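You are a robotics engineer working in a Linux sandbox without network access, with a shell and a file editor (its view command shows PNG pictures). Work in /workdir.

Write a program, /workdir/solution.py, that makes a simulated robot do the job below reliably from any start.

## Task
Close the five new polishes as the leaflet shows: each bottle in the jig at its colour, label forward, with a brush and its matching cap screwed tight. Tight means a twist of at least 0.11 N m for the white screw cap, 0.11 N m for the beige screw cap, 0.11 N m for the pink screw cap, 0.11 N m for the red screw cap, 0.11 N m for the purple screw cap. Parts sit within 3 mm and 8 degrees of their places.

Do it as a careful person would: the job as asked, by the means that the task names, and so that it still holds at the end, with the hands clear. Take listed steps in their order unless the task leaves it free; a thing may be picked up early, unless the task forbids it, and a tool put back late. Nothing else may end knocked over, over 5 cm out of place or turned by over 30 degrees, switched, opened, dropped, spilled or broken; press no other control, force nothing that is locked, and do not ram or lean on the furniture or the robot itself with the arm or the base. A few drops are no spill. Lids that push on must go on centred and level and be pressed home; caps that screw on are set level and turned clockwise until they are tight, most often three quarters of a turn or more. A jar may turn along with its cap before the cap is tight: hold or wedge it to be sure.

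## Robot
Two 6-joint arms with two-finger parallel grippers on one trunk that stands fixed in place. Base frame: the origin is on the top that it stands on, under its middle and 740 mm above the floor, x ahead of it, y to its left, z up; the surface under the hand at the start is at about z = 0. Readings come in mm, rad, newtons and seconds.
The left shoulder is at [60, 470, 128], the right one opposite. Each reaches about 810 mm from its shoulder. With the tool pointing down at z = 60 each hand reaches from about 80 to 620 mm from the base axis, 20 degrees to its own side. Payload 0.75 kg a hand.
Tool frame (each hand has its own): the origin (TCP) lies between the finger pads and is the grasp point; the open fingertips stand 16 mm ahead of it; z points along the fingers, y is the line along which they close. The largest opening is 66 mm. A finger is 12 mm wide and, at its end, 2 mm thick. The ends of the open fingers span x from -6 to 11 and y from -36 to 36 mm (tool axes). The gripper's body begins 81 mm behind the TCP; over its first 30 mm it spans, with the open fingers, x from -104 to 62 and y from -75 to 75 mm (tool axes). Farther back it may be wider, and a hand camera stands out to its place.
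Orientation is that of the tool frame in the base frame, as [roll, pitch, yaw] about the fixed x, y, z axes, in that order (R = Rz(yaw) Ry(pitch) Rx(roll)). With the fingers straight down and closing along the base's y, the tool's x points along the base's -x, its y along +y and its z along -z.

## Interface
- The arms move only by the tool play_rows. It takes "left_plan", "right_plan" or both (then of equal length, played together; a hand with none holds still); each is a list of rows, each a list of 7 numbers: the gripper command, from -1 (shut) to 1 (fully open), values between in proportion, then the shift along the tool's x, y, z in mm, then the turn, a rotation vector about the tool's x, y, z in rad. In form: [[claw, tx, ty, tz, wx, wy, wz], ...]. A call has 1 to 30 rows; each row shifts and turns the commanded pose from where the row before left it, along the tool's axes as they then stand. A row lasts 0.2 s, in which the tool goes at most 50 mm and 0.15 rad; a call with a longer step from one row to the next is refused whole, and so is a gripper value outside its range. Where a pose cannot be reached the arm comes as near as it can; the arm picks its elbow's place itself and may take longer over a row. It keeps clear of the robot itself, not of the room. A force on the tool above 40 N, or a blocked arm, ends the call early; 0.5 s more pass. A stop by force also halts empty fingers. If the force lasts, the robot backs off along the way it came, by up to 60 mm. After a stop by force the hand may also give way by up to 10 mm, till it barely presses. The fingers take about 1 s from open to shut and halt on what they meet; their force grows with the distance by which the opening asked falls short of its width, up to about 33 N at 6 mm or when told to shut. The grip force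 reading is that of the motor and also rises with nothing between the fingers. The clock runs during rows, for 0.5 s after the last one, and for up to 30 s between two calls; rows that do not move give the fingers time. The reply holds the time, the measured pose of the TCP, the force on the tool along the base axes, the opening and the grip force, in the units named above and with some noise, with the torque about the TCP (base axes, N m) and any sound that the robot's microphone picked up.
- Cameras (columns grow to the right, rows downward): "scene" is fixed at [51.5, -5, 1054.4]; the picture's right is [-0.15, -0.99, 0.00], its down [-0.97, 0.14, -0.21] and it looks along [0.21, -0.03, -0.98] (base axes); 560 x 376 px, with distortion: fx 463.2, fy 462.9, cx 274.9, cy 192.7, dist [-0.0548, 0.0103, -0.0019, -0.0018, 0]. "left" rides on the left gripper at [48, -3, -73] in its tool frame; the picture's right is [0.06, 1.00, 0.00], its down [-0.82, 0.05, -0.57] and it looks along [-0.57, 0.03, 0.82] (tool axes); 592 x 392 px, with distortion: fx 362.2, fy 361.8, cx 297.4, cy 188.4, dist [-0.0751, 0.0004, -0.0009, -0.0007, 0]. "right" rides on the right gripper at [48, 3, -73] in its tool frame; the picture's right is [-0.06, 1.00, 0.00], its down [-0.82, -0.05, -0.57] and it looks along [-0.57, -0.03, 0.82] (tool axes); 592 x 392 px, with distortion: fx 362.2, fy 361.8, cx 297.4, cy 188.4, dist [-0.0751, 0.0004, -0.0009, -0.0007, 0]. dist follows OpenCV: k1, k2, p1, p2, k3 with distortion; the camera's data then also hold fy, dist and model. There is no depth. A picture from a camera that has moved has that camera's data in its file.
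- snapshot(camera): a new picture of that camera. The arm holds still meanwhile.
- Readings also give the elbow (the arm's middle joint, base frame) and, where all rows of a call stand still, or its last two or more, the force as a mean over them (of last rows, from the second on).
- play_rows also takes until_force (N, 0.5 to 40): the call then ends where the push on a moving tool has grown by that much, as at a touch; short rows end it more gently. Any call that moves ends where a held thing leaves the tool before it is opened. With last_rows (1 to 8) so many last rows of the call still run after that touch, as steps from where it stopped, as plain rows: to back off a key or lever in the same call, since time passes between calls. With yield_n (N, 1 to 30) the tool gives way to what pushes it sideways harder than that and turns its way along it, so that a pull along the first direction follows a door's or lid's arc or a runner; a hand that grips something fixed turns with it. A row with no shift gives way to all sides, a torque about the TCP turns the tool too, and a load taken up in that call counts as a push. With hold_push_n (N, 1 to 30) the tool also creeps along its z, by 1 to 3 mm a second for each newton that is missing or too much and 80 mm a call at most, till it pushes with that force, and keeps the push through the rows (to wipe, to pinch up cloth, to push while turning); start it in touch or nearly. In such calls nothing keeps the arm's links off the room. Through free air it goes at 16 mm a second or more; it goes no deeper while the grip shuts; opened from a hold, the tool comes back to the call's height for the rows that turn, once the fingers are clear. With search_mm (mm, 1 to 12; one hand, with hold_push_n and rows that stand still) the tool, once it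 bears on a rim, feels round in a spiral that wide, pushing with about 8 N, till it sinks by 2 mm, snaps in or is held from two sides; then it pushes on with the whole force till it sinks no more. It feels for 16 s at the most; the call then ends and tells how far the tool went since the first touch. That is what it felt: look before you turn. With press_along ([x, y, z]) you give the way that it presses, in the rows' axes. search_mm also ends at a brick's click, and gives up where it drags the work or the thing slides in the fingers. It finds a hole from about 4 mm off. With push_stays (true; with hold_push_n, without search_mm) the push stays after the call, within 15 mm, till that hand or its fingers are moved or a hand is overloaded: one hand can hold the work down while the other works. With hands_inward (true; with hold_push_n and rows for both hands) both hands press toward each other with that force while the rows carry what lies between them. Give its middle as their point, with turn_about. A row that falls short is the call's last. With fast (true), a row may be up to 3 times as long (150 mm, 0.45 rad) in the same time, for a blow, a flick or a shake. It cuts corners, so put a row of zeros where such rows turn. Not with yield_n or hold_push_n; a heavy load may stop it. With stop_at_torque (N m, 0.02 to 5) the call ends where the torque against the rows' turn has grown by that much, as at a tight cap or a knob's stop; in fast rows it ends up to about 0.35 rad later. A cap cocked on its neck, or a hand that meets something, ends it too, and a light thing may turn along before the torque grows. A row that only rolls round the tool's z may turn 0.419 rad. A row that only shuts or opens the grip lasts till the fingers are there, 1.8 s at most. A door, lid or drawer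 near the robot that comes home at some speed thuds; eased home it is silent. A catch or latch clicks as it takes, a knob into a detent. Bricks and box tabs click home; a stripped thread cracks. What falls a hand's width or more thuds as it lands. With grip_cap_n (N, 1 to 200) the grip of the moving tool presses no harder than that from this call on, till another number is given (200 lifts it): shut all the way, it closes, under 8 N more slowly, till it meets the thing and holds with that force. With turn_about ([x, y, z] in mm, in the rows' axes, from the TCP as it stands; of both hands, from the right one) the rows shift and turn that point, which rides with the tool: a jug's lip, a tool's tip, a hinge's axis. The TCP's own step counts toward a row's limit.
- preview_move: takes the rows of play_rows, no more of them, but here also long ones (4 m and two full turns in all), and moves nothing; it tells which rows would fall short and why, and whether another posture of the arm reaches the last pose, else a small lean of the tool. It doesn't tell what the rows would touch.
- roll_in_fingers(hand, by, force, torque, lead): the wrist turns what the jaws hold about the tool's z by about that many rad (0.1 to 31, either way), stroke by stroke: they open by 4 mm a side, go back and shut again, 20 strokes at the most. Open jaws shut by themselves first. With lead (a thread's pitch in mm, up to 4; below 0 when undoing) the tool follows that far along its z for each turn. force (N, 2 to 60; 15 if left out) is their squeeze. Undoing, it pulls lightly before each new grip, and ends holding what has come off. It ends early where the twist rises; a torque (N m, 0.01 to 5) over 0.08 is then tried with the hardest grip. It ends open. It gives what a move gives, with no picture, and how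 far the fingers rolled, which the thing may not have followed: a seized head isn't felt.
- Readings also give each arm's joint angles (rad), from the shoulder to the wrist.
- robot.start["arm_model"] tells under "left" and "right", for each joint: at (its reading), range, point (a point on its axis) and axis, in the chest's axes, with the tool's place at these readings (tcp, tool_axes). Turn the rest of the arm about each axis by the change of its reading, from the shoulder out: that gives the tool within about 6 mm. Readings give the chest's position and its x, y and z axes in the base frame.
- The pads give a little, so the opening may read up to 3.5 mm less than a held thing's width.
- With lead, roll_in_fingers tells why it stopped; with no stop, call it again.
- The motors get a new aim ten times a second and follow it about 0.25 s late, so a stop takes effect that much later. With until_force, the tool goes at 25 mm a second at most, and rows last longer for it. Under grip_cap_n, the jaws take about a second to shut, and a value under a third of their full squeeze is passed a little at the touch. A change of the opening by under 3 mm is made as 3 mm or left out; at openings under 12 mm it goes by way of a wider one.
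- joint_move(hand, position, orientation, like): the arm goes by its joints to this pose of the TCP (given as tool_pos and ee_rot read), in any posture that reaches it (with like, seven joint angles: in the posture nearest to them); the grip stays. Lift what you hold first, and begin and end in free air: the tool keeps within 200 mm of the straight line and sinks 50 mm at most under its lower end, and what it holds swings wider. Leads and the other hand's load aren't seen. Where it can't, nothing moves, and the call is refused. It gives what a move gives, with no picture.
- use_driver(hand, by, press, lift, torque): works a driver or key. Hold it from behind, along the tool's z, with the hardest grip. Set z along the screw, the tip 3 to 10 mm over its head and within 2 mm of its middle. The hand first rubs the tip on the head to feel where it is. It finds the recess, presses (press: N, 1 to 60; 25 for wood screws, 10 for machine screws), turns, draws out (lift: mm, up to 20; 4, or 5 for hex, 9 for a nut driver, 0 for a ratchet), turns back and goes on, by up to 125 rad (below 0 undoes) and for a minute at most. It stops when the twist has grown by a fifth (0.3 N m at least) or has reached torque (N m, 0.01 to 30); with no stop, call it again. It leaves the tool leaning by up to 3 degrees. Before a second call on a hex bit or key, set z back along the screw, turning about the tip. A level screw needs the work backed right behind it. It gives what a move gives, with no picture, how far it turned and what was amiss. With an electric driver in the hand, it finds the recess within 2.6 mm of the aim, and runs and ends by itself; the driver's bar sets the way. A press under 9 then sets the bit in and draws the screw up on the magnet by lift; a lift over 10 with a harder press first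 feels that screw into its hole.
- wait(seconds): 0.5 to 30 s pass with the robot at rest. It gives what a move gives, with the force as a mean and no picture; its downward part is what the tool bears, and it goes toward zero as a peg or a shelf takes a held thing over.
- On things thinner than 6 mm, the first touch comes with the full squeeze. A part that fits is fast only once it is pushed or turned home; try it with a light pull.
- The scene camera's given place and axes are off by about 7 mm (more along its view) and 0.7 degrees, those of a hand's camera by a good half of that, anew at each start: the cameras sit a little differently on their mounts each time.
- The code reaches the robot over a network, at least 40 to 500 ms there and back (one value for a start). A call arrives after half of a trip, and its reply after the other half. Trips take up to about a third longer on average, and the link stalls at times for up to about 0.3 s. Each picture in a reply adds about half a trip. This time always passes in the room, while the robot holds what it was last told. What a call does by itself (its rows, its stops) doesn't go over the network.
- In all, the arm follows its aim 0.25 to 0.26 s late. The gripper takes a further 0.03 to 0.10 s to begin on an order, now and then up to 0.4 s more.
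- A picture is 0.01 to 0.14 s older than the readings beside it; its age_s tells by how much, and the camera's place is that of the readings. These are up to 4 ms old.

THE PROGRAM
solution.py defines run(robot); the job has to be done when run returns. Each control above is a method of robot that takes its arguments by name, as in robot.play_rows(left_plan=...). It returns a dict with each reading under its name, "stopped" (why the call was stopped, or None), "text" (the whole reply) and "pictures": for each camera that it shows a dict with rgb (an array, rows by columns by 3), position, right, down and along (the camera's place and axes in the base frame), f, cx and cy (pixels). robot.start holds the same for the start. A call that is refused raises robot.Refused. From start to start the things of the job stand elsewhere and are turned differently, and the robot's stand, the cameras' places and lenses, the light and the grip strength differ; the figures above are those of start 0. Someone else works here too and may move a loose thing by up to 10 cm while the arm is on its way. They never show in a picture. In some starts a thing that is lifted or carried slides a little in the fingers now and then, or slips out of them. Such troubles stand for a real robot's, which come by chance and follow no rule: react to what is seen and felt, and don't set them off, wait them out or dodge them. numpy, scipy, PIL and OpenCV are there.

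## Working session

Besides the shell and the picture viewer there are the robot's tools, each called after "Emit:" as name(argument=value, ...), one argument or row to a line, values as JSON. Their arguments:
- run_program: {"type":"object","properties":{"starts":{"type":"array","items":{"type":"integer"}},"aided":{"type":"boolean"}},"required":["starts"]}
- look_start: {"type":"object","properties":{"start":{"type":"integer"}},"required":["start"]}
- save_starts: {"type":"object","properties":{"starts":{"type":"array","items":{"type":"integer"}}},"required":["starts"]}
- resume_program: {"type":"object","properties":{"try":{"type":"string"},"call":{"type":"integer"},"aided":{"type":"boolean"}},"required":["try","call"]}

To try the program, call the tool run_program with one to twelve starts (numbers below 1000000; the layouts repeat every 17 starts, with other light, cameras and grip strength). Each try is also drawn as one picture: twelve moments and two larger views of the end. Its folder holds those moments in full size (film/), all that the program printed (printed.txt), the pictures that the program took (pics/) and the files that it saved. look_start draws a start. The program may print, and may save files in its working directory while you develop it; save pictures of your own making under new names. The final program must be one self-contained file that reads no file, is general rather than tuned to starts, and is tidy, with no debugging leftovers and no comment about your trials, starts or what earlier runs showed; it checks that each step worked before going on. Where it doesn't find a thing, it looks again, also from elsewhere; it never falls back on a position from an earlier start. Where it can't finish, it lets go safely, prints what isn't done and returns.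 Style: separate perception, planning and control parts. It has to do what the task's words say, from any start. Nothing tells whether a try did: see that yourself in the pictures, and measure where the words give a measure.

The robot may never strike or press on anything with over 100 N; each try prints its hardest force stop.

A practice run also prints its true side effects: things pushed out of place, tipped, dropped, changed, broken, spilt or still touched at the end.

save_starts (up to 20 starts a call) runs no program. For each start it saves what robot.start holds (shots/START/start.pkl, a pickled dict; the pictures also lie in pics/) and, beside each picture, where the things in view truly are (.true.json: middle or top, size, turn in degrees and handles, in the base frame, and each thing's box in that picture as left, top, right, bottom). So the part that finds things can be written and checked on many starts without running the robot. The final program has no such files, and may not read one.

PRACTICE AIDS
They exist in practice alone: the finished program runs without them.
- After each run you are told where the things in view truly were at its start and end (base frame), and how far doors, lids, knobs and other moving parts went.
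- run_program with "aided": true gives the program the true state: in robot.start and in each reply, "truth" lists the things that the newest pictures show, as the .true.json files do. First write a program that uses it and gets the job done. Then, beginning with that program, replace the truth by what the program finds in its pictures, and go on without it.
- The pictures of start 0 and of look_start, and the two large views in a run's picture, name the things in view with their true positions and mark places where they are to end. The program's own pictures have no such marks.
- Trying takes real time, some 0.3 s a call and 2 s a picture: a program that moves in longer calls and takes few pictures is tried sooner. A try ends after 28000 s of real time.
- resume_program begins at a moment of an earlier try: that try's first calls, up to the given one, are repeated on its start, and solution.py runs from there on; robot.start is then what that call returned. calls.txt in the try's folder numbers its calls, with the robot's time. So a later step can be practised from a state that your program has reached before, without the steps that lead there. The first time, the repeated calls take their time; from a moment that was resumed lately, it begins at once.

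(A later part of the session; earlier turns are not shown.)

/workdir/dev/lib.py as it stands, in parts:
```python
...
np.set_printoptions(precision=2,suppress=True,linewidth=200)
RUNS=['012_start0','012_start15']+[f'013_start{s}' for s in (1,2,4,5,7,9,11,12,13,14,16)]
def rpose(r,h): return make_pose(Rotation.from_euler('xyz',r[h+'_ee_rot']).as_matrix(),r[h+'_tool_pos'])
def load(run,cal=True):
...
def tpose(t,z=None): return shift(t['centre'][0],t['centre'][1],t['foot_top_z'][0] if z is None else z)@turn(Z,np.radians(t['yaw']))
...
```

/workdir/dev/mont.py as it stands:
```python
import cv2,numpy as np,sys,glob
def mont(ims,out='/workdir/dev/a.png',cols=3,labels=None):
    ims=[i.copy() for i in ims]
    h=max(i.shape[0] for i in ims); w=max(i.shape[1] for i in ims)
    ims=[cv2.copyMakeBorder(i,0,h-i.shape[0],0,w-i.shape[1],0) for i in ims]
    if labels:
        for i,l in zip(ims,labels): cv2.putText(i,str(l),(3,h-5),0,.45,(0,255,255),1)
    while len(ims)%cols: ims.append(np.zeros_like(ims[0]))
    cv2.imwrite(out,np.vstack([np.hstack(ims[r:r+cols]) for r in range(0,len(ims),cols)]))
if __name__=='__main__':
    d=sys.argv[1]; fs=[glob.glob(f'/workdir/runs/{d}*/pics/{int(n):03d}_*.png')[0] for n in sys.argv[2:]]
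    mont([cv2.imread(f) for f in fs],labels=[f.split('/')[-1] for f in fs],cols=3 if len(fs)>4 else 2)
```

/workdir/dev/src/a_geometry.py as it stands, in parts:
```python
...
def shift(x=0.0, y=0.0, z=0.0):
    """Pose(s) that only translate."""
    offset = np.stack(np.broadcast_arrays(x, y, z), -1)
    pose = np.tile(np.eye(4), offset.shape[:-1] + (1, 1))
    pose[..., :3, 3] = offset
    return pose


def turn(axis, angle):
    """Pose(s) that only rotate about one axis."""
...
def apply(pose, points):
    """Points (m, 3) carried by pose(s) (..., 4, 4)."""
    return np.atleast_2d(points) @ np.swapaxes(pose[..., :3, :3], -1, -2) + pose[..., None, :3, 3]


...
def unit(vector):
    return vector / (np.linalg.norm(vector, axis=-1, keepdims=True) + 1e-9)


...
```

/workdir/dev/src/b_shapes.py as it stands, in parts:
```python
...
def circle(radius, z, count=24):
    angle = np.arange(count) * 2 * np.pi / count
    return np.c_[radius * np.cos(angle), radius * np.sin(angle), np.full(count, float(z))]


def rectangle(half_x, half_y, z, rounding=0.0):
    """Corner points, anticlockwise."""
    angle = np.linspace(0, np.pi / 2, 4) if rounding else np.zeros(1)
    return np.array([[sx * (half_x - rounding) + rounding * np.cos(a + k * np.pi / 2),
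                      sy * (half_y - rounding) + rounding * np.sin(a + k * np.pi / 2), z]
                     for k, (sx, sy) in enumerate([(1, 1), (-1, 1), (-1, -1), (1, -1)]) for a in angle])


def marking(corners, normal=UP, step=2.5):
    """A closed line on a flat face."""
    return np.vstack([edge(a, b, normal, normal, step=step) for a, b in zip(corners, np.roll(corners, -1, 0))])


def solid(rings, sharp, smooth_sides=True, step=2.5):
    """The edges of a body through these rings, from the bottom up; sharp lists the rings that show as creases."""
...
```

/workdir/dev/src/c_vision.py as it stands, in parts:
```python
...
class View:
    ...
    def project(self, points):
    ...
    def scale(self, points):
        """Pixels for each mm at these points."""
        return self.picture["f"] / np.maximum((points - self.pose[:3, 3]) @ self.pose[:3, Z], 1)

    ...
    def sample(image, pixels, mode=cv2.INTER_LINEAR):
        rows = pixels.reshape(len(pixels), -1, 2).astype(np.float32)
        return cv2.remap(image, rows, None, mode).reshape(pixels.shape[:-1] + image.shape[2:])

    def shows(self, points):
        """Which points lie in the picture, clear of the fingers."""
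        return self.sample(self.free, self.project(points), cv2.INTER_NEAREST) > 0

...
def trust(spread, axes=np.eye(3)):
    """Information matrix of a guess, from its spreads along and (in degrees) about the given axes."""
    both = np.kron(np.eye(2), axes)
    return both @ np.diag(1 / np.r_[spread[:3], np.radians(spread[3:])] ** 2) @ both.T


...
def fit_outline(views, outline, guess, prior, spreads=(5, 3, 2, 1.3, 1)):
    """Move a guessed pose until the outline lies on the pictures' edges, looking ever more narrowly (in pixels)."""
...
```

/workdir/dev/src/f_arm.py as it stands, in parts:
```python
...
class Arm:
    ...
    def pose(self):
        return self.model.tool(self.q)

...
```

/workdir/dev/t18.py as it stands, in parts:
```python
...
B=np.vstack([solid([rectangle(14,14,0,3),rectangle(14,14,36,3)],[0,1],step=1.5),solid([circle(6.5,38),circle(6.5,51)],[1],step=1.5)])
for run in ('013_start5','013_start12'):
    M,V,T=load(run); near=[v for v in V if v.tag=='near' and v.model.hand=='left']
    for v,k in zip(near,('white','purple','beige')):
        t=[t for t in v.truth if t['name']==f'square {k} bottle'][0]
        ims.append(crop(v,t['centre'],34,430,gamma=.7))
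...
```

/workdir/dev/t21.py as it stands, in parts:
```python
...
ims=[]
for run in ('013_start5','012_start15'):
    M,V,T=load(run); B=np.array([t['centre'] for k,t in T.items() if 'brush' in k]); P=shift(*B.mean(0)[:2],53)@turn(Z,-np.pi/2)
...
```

View /workdir/dev/a.png

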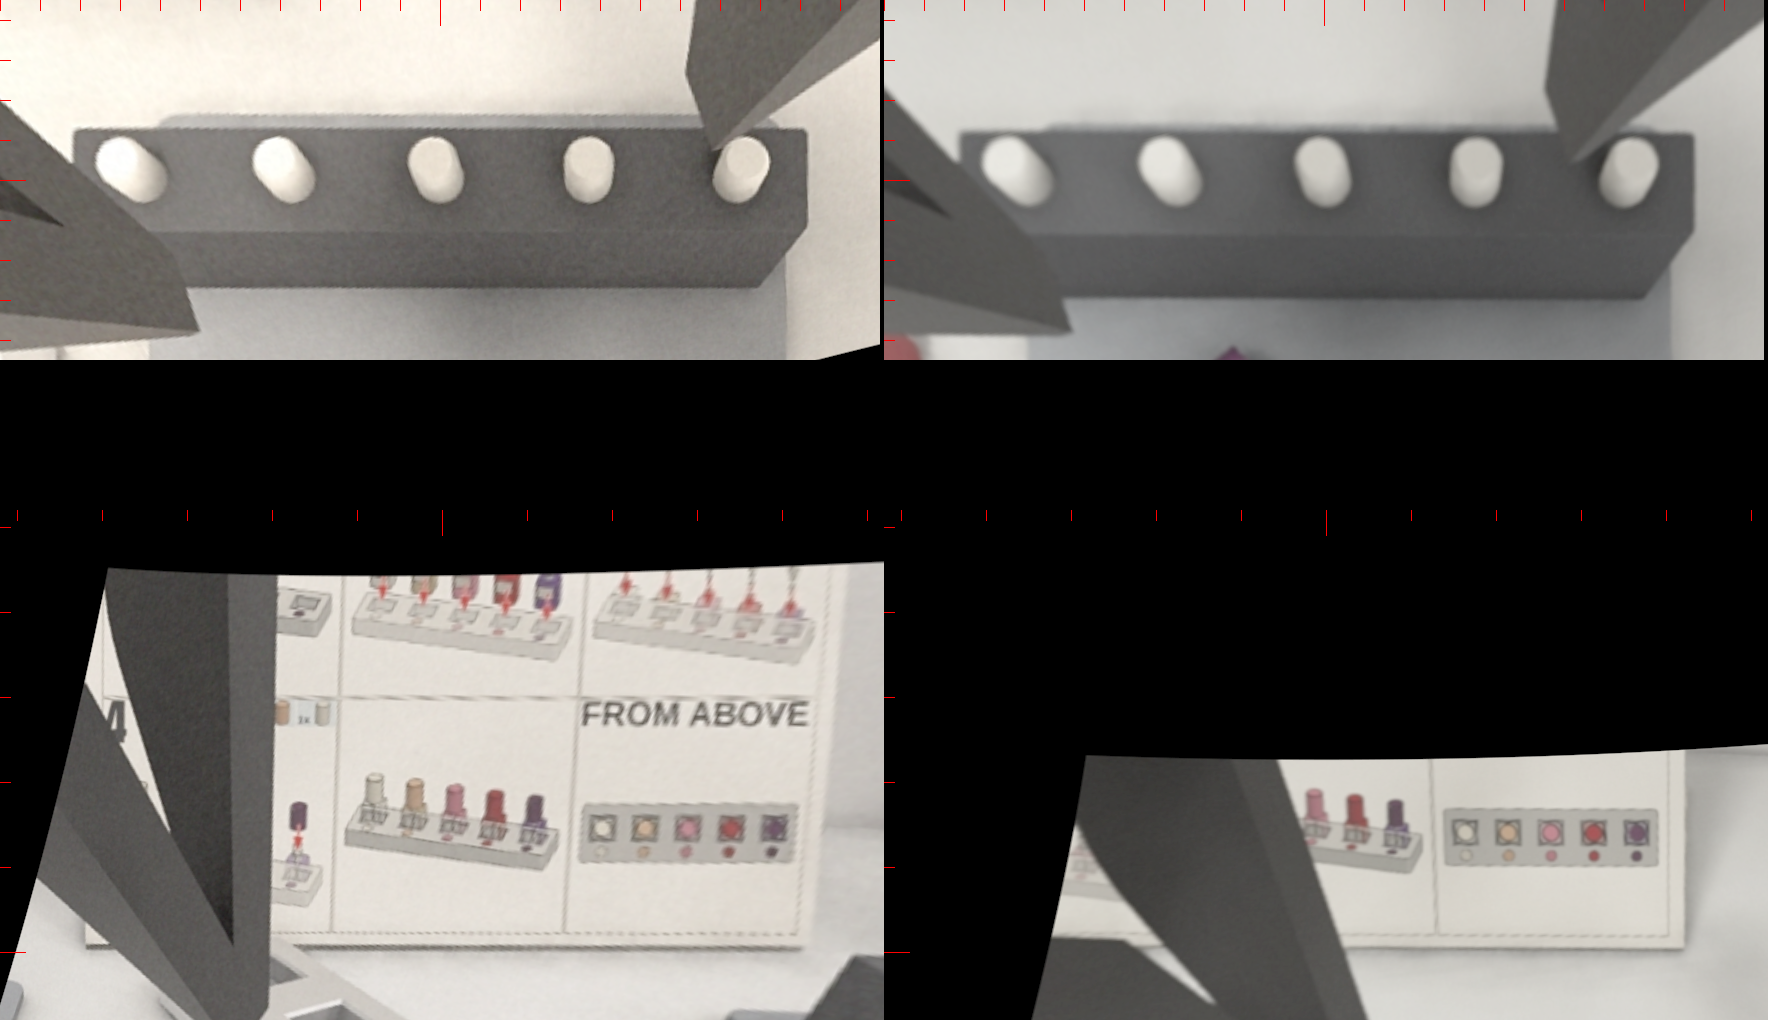

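```bash
cd /workdir/dev; cat >> src/b_shapes.py <<'E'

# The rack's frame lies on the table under its middle, x along its holes.
RACK_SIZE, BOARD_TOP = np.array([183.0, 25.4, 53.0]), 8.0
HOLES = np.array([[(i - 2) * 37.0, 0.0, 12.5] for i in range(5)])
RACK = solid([rectangle(*RACK_SIZE[:2] / 2, z) for z in (BOARD_TOP, RACK_SIZE[Z])], [0, 1], smooth_sides=False, step=4)

# The leaflet's frame lies at the middle of its foot, x along it; the sheet leans back toward +y.
SHEET, SHEET_SIZE = turn(X, np.radians(60)) @ shift(y=153), np.array([420.0, 306.0])
LEAFLET = np.vstack([marking(apply(SHEET @ shift(y=y), rectangle(half_x, half_y, 0)), SHEET[:3, Z], step=8)
                     for half_x, half_y, y in ((210, 152, 0), (201, 64, -78), (67, 127, -15))])

# A part's frame lies at its lower end as it is to stand, z up. A bottle's label faces -y.
BOTTLE = np.vstack([
    solid([rectangle(12.2, 12.2, 5, 4), rectangle(12.2, 12.2, 33, 4), rectangle(6, 6, 36.5, 5)], [0, 1], step=2),
    solid([rectangle(14, 14, 0, 4.5), rectangle(14, 14, 35, 4.5), rectangle(7, 7, 38, 6)], [0], step=2),
    solid([circle(6.2, 37.4), circle(6.2, 50.5)], [0, 1], step=2), marking(circle(4.3, 50.5))])
BRUSH_HEAD = solid([circle(5.7, 40.5), circle(5.7, 49.8), circle(4.8, 51)], [0, 2], step=1.2)
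BRUSH = np.vstack([BRUSH_HEAD, solid([circle(r, z, 12) for r, z in ((1, 0), (1.7, 3), (1.7, 12.5), (1.7, 34.5), (3.7, 39.5))],
                                     [0, 2], step=2)])
CAP = solid([circle(r, z, 32) for r, z in ((10.9, 0), (10.9, 30.5), (9.7, 32))], [0, 2], step=2)
E
cat > t22.py <<'E'
from lib import *
rows=[]
def patch(v,P,U,W,y=-14.):
    uv=v.project(apply(P,np.c_[U.ravel(),0*U.ravel()+y,W.ravel()])).reshape(*U.shape,2); return v.sample(v.picture['rgb'][...,::-1].copy(),uv)
U,W=np.meshgrid(np.arange(-16,16,.5),np.arange(40,-2,-.5))
for run in ('013_start5','012_start15','013_start12','013_start14'):
    M,V,T=load(run); row=[]
    for k in ('white','purple','beige','red','pink'):
        t=T[f'square {k} bottle']; P=tpose(t); Vs=[v for v in V if v.shows(apply(P,np.vstack([rectangle(14,14,0),rectangle(12,12,51)]))).all()]
        P=fit_outline(sorted(Vs,key=lambda v:-v.scale(P[:3,3]))[:4],BOTTLE,P,trust([2,2,.5,.1,.1,2]),(2,1.3,1)).pose
        for f in range(4):
            F=P@turn(Z,f*np.pi/2); c=apply(F,[0,-14,20])[0]; sc=[unit(v.pose[:3,3]-c)@-F[:3,Y]*v.scale(c) for v in Vs]; v=Vs[np.argmax(sc)]
            im=patch(v,F,U,W); cv2.putText(im,f'{max(sc):.1f}',(1,10),0,.35,(0,255,255)); row.append(im)
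    rows.append(np.hstack(row))
U,W=np.meshgrid(np.arange(-16,16,.5),np.arange(16,-16,-.5))
for runs in (('013_start5','012_start15'),('013_start12','013_start1'),('013_start9','013_start11')):
  row=[]
  for run in runs:
    M,V,T=load(run)
    for k in ('white','purple','beige','red','pink'):
        t=T[f'{k} screw cap']; P=shift(*t['centre'])@turn(Z,np.radians(t['yaw']))
        for f in range(2):
            F=P@turn(Z,f*np.pi); c=apply(F,[0,-16,0])[0]; Vs=[v for v in V if v.shows(apply(F,rectangle(12,17,0))).all()]
            sc=[unit(v.pose[:3,3]-c)@-F[:3,Y]*v.scale(c) for v in Vs]; v=Vs[np.argmax(sc)]
            im=patch(v,F,U,W,-16); cv2.putText(im,f'{max(sc):.1f}',(1,10),0,.35,(0,255,255)); row.append(im)
  rows.append(np.hstack(row))
cv2.imwrite('a.png',cv2.resize(np.vstack(rows),None,fx=1.4,fy=1.4,interpolation=cv2.INTER_CUBIC))
E
time python3 t22.py
```

```text
real	0m3.607s
user	0m3.770s
sys	0m0.355s
```

View /workdir/dev/a.png

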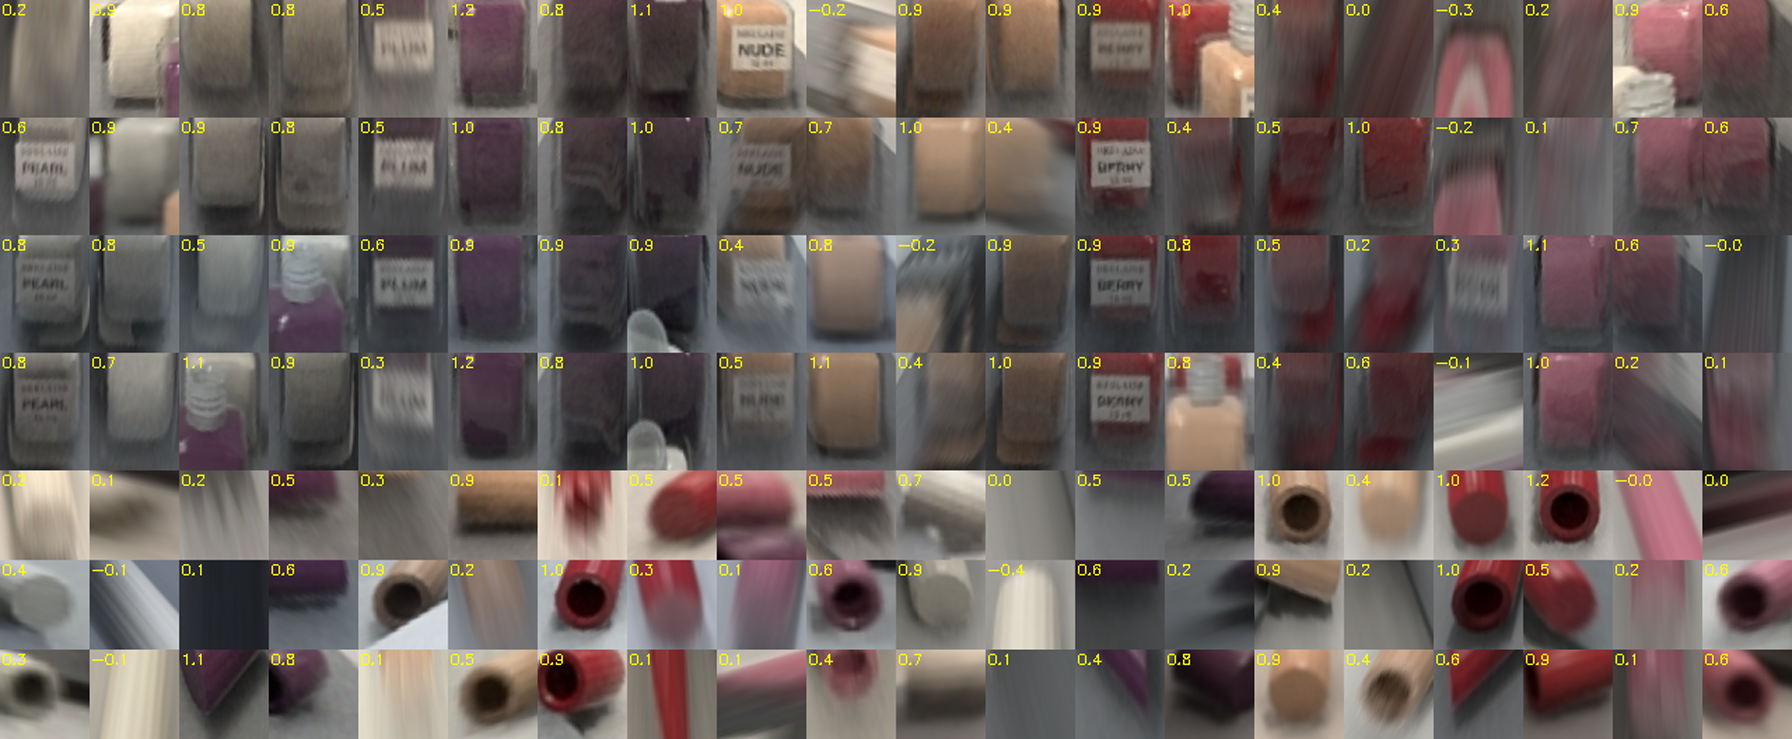

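```bash
cd /workdir/dev; ls -la . src; cat src/a_geometry.py src/b_shapes.py
```

```text
.:
total 137880
drwxr-xr-x 4 agent agent      4096 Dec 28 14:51 .
drwxr-xr-x 7 agent agent      4096 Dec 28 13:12 ..
-rw-r--r-- 1 agent agent   1782174 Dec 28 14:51 a.png
-rw-r--r-- 1 agent agent    661195 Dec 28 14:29 b.png
-rw-r--r-- 1 agent agent      1857 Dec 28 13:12 base0.py
-rw-r--r-- 1 agent agent      3716 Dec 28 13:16 base1.py
drwxr-xr-x 2 agent agent      4096 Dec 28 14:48 cal
-rw-r--r-- 1 agent agent      1306 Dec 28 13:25 cal_saved.py
-rw-r--r-- 1 agent agent    116707 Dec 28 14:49 col.pkl
-rw-r--r-- 1 agent agent      3085 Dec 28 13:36 ctl1.py
-rw-r--r-- 1 agent agent       614 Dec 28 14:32 devlog.py
-rw-r--r-- 1 agent agent      2178 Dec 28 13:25 e1.py
-rw-r--r-- 1 agent agent       917 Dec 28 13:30 e2.py
-rw-r--r-- 1 agent agent      1980 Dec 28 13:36 e3.py
-rw-r--r-- 1 agent agent      1083 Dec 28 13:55 e4.py
-rw-r--r-- 1 agent agent       602 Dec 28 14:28 e5.py
-rw-r--r-- 1 agent agent      3147 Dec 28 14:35 e6.py
-rw-r--r-- 1 agent agent      4138 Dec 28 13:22 eng.py
-rw-r--r-- 1 agent agent      1307 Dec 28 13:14 geo.py
-rw-r--r-- 1 agent agent 134469631 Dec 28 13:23 jigfits.pkl
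-rw-r--r-- 1 agent agent      1988 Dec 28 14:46 lib.py
-rw-r--r-- 1 agent agent   1857745 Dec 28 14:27 m0.png
-rw-r--r-- 1 agent agent   1887745 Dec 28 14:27 m1.png
-rw-r--r-- 1 agent agent       752 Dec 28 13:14 mont.py
-rw-r--r-- 1 agent agent       988 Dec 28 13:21 plot.py
-rw-r--r-- 1 agent agent    222783 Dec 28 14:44 sight.pkl
drwxr-xr-x 2 agent agent      4096 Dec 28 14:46 src
-rw-r--r-- 1 agent agent       951 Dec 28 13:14 t1.py
-rw-r--r-- 1 agent agent       971 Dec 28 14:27 t10.py
-rw-r--r-- 1 agent agent      1331 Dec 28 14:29 t11.py
-rw-r--r-- 1 agent agent       277 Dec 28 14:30 t12.py
-rw-r--r-- 1 agent agent       649 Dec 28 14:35 t13.py
-rw-r--r-- 1 agent agent      1107 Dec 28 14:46 t14.py
-rw-r--r-- 1 agent agent       357 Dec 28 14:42 t15.py
-rw-r--r-- 1 agent agent      2632 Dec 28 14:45 t16.py
-rw-r--r-- 1 agent agent      1886 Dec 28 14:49 t17.py
-rw-r--r-- 1 agent agent       619 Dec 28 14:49 t18.py
-rw-r--r-- 1 agent agent      1354 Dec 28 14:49 t19.py
-rw-r--r-- 1 agent agent      1165 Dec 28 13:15 t2.py
-rw-r--r-- 1 agent agent      1858 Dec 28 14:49 t20.py
-rw-r--r-- 1 agent agent      1102 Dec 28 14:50 t21.py
-rw-r--r-- 1 agent agent      1794 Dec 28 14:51 t22.py
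-rw-r--r-- 1 agent agent       729 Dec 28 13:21 t3.py
-rw-r--r-- 1 agent agent       320 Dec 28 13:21 t4.py
-rw-r--r-- 1 agent agent      1635 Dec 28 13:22 t5.py
-rw-r--r-- 1 agent agent      1976 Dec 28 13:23 t6.py
-rw-r--r-- 1 agent agent      2223 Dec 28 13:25 t7.py
-rw-r--r-- 1 agent agent       630 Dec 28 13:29 t8.py
-rw-r--r-- 1 agent agent       373 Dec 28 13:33 t9.py

src:
total 48
drwxr-xr-x 2 agent agent  4096 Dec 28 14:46 .
drwxr-xr-x 4 agent agent  4096 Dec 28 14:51 ..
-rw-r--r-- 1 agent agent  5501 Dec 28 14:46 a_geometry.py
-rw-r--r-- 1 agent agent  5093 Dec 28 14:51 b_shapes.py
-rw-r--r-- 1 agent agent 12253 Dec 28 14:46 c_vision.py
-rw-r--r-- 1 agent agent  5752 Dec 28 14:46 d_space.py
-rw-r--r-- 1 agent agent  3429 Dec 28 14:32 f_arm.py
"""Close five nail polishes: bottles into the jig, brushes into the bottles, caps on and tight.

Lengths are in mm, angles in rad unless a name or a docstring says degrees. A pose is a 4 x 4 matrix.
"""
import itertools
from dataclasses import dataclass, field

import cv2
import numpy as np
from scipy.optimize import least_squares, linear_sum_assignment
from scipy.spatial.transform import Rotation

# ======================================================================================================================
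# Geometry and kinematics
# ======================================================================================================================

X, Y, Z = range(3)
UP = np.array([0.0, 0.0, 1.0])
HANDS = ("left", "right")
SHOULDER = {"left": np.array([60.0, 470.0, 128.0]), "right": np.array([60.0, -470.0, 128.0])}
UPPER_ARM, FOREARM, WRIST_TO_TCP = np.array([59.55, 0.0, 300.0]), 300.0, 199.8
JOINT_RANGE = np.array([[-2.6, 2.6], [-1.2, 1.2], [0.3, 2.9], [-2.2, 2.2], [0.3, 2.17], [-3.0, 3.0]])


def shift(x=0.0, y=0.0, z=0.0):
    """Pose(s) that only translate."""
    offset = np.stack(np.broadcast_arrays(x, y, z), -1)
    pose = np.tile(np.eye(4), offset.shape[:-1] + (1, 1))
    pose[..., :3, 3] = offset
    return pose


def turn(axis, angle):
    """Pose(s) that only rotate about one axis."""
    pose = np.tile(np.eye(4), np.shape(angle) + (1, 1))
    i, j = (axis + 1) % 3, (axis + 2) % 3
    pose[..., i, i] = pose[..., j, j] = np.cos(angle)
    pose[..., j, i] = np.sin(angle)
    pose[..., i, j] = -np.sin(angle)
    return pose


def make_pose(axes, position):
    pose = shift(*np.moveaxis(np.asarray(position, float), -1, 0))
    pose[..., :3, :3] = axes
    return pose


def inverse(pose):
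    return np.linalg.inv(pose)


def apply(pose, points):
    """Points (m, 3) carried by pose(s) (..., 4, 4)."""
    return np.atleast_2d(points) @ np.swapaxes(pose[..., :3, :3], -1, -2) + pose[..., None, :3, 3]


def nudge(pose, step):
    """The pose moved by step[:3] and turned about its own origin by the rotation vector step[3:]."""
    return make_pose(Rotation.from_rotvec(step[3:]).as_matrix() @ pose[:3, :3], pose[:3, 3] + step[:3])


def gap(pose, origin):
    """The step that nudges origin onto pose."""
    spin = Rotation.from_matrix(pose[..., :3, :3] @ np.swapaxes(origin[..., :3, :3], -1, -2)).as_rotvec()
    return np.concatenate([pose[..., :3, 3] - origin[..., :3, 3], spin], -1)


def unit(vector):
    return vector / (np.linalg.norm(vector, axis=-1, keepdims=True) + 1e-9)


def bearing(vector):
    return np.arctan2(vector[..., Y], vector[..., X])


def grid(*axes):
    """All combinations of the given values, one flat array for each argument."""
    return [a.ravel() for a in np.meshgrid(*axes, indexing="ij")]


def attitude(heading, lean):
    """A tool that points down, its camera facing the heading, its fingers leaning that way by lean."""
    return turn(Z, heading) @ turn(Y, np.pi - np.asarray(lean))


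def forward(hand, q):
    """Poses of the elbow and of the tool at joint angles (..., 6)."""
    elbow = shift(*SHOULDER[hand]) @ turn(Z, q[..., 0]) @ turn(Y, q[..., 1]) @ shift(*UPPER_ARM) @ turn(Y, q[..., 2])
    wrist = elbow @ shift(z=FOREARM) @ turn(Z, q[..., 3]) @ turn(Y, q[..., 4]) @ turn(Z, q[..., 5])
    return elbow, wrist @ shift(z=WRIST_TO_TCP)


def backward(hand, tool):
    """Joint angles for tool pose(s), elbow up; not a number where the pose is too far."""
    wrist = tool[..., :3, 3] - WRIST_TO_TCP * tool[..., :3, Z] - SHOULDER[hand]
    upper, crank = np.linalg.norm(UPPER_ARM), np.arctan2(UPPER_ARM[X], UPPER_ARM[Z])
    cosine = ((wrist ** 2).sum(-1) - upper ** 2 - FOREARM ** 2) / (2 * upper * FOREARM)
    bend = np.arccos(np.where(np.abs(cosine) < 1, cosine, np.nan))
    q0, q2 = bearing(wrist), bend + crank
    q1 = (np.arctan2(np.hypot(wrist[..., X], wrist[..., Y]), wrist[..., Z]) - crank
          - np.arctan2(FOREARM * np.sin(bend), upper + FOREARM * np.cos(bend)))
    rest = turn(Y, -q1 - q2) @ turn(Z, -q0) @ tool
    return np.stack([q0, q1, q2, bearing(rest[..., Z]), np.arccos(np.clip(rest[..., Z, Z], -1, 1)),
                     np.arctan2(rest[..., Z, Y], -rest[..., Z, X])], -1)


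def joint_room(q):
    """How far the angles stay inside their ranges; negative when they do not."""
    return np.nan_to_num(np.minimum(q - JOINT_RANGE[:, 0], JOINT_RANGE[:, 1] - q).min(-1), nan=-1.0)


class ArmModel:
    """Where an arm and its camera truly are at given motor readings, by errors that calibration finds."""

    # Expected sizes of the joints' offsets, the base's shift and turn, and the camera's shift and turn on its mount.
    SPREAD = np.array([0.012, 0.005, 0.005, 0.04, 0.035, 0.035, 6, 2.5, 1.2, 0.003, 0.003, 0.001,
                       3.5, 3, 3, 0.006, 0.006, 0.006])

    def __init__(self, hand, mount):
        self.hand, self.mount = hand, mount
        self.set_errors(np.zeros(len(self.SPREAD)))

    def set_errors(self, errors):
        self.errors = errors
        self.base = nudge(shift(*SHOULDER[self.hand]), errors[6:12]) @ shift(*-SHOULDER[self.hand])
        self.lens = nudge(self.mount, errors[12:])

    def links(self, q):
        return [self.base @ pose for pose in forward(self.hand, q + self.errors[:6])]

    def tool(self, q):
        return self.links(q)[1]

    def camera(self, q):
        return self.tool(q) @ self.lens

    def joints(self, tool):
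        return backward(self.hand, inverse(self.base) @ tool) - self.errors[:6]


# ======================================================================================================================
# Shapes: what the things look like
# ======================================================================================================================

# A finger's sections from its tip back: z, least and greatest x, inner and outer face's distance from the gap.
FINGER = np.array([[16.5, -2, 8.5, 0, 2], [0, -9, 12, 2, 9], [-20, -17, 16, 4.5, 19], [-35, -24, 20, 6, 26],
                   [-50, -30, 29, 7, 30], [-60, -26, 25, 7, 30], [-70, -22, 21, 7, 30]])

# An outline is an array of edge samples. A row holds the point, the edge's direction, the normals of the two faces
# that meet there, and 1 where the surface is smooth, so that the edge shows only as a silhouette.
POINT, TANGENT, FACE_A, FACE_B, SMOOTH = slice(0, 3), slice(3, 6), slice(6, 9), slice(9, 12), 12


def edge(a, b, face_a, face_b, smooth=False, step=2.5):
    count = max(1, round(np.linalg.norm(b - a) / step))
    points = a + (np.arange(count)[:, None] + 0.5) / count * (b - a)
    return np.c_[points, np.tile(np.r_[unit(b - a), face_a, face_b, smooth], (count, 1))]


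def circle(radius, z, count=24):
    angle = np.arange(count) * 2 * np.pi / count
    return np.c_[radius * np.cos(angle), radius * np.sin(angle), np.full(count, float(z))]


def rectangle(half_x, half_y, z, rounding=0.0):
    """Corner points, anticlockwise."""
    angle = np.linspace(0, np.pi / 2, 4) if rounding else np.zeros(1)
    return np.array([[sx * (half_x - rounding) + rounding * np.cos(a + k * np.pi / 2),
                      sy * (half_y - rounding) + rounding * np.sin(a + k * np.pi / 2), z]
                     for k, (sx, sy) in enumerate([(1, 1), (-1, 1), (-1, -1), (1, -1)]) for a in angle])


def marking(corners, normal=UP, step=2.5):
    """A closed line on a flat face."""
    return np.vstack([edge(a, b, normal, normal, step=step) for a, b in zip(corners, np.roll(corners, -1, 0))])


def solid(rings, sharp, smooth_sides=True, step=2.5):
    """The edges of a body through these rings, from the bottom up; sharp lists the rings that show as creases."""
    rings = np.array(rings)
    sides = unit(np.cross(np.roll(rings, -1, 1)[:-1] - rings[:-1], rings[1:] - rings[:-1]))
    faces = np.concatenate([np.broadcast_to(-UP, sides[:1].shape), sides, np.broadcast_to(UP, sides[:1].shape)])
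    edges = []
    for i, k in np.ndindex(rings.shape[:2]):
        edges.append(edge(rings[i, k - 1], rings[i, k], faces[i, k - 1], faces[i + 1, k - 1], i not in sharp, step))
        if i:
            edges.append(edge(rings[i - 1, k], rings[i, k], faces[i, k - 1], faces[i, k], smooth_sides, step))
    return np.vstack(edges)


def facing(outline, eyes):
    """Which samples show to eye(s) given in the outline's frame."""
    a, b = (eyes @ outline[:, face].T > (outline[:, POINT] * outline[:, face]).sum(1) for face in (FACE_A, FACE_B))
    return np.where(outline[:, SMOOTH] > 0, a != b, a | b)


# The jig's frame lies on the table under its middle, x along the pockets, the colour dots on the side of -y.
JIG_SIZE = np.array([269.6, 71.8, 24.0])
POCKET_PITCH, POCKET_HALF = 54.0, 16.0
POCKETS = np.array([[(i - 2) * POCKET_PITCH, 6.0, 10.0] for i in range(5)])
DOTS = POCKETS * [1, 0, 0] + [0, -23.0, 24.35]
JIG = np.vstack([marking(rectangle(*JIG_SIZE[:2] / 2, JIG_SIZE[Z], 4), step=4)]
                + [marking(rectangle(POCKET_HALF, POCKET_HALF, JIG_SIZE[Z]) + pocket * [1, 1, 0]) for pocket in POCKETS]
                + [marking(circle(6.8, 0, 18) + dot) for dot in DOTS])

# The rack's frame lies on the table under its middle, x along its holes.
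RACK_SIZE, BOARD_TOP = np.array([183.0, 25.4, 53.0]), 8.0
HOLES = np.array([[(i - 2) * 37.0, 0.0, 12.5] for i in range(5)])
RACK = solid([rectangle(*RACK_SIZE[:2] / 2, z) for z in (BOARD_TOP, RACK_SIZE[Z])], [0, 1], smooth_sides=False, step=4)

# The leaflet's frame lies at the middle of its foot, x along it; the sheet leans back toward +y.
SHEET, SHEET_SIZE = turn(X, np.radians(60)) @ shift(y=153), np.array([420.0, 306.0])
LEAFLET = np.vstack([marking(apply(SHEET @ shift(y=y), rectangle(half_x, half_y, 0)), SHEET[:3, Z], step=8)
                     for half_x, half_y, y in ((210, 152, 0), (201, 64, -78), (67, 127, -15))])

# A part's frame lies at its lower end as it is to stand, z up. A bottle's label faces -y.
BOTTLE = np.vstack([
    solid([rectangle(12.2, 12.2, 5, 4), rectangle(12.2, 12.2, 33, 4), rectangle(6, 6, 36.5, 5)], [0, 1], step=2),
    solid([rectangle(14, 14, 0, 4.5), rectangle(14, 14, 35, 4.5), rectangle(7, 7, 38, 6)], [0], step=2),
    solid([circle(6.2, 37.4), circle(6.2, 50.5)], [0, 1], step=2), marking(circle(4.3, 50.5))])
BRUSH_HEAD = solid([circle(5.7, 40.5), circle(5.7, 49.8), circle(4.8, 51)], [0, 2], step=1.2)
BRUSH = np.vstack([BRUSH_HEAD, solid([circle(r, z, 12) for r, z in ((1, 0), (1.7, 3), (1.7, 12.5), (1.7, 34.5), (3.7, 39.5))],
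                                     [0, 2], step=2)])
CAP = solid([circle(r, z, 32) for r, z in ((10.9, 0), (10.9, 30.5), (9.7, 32))], [0, 2], step=2)
```

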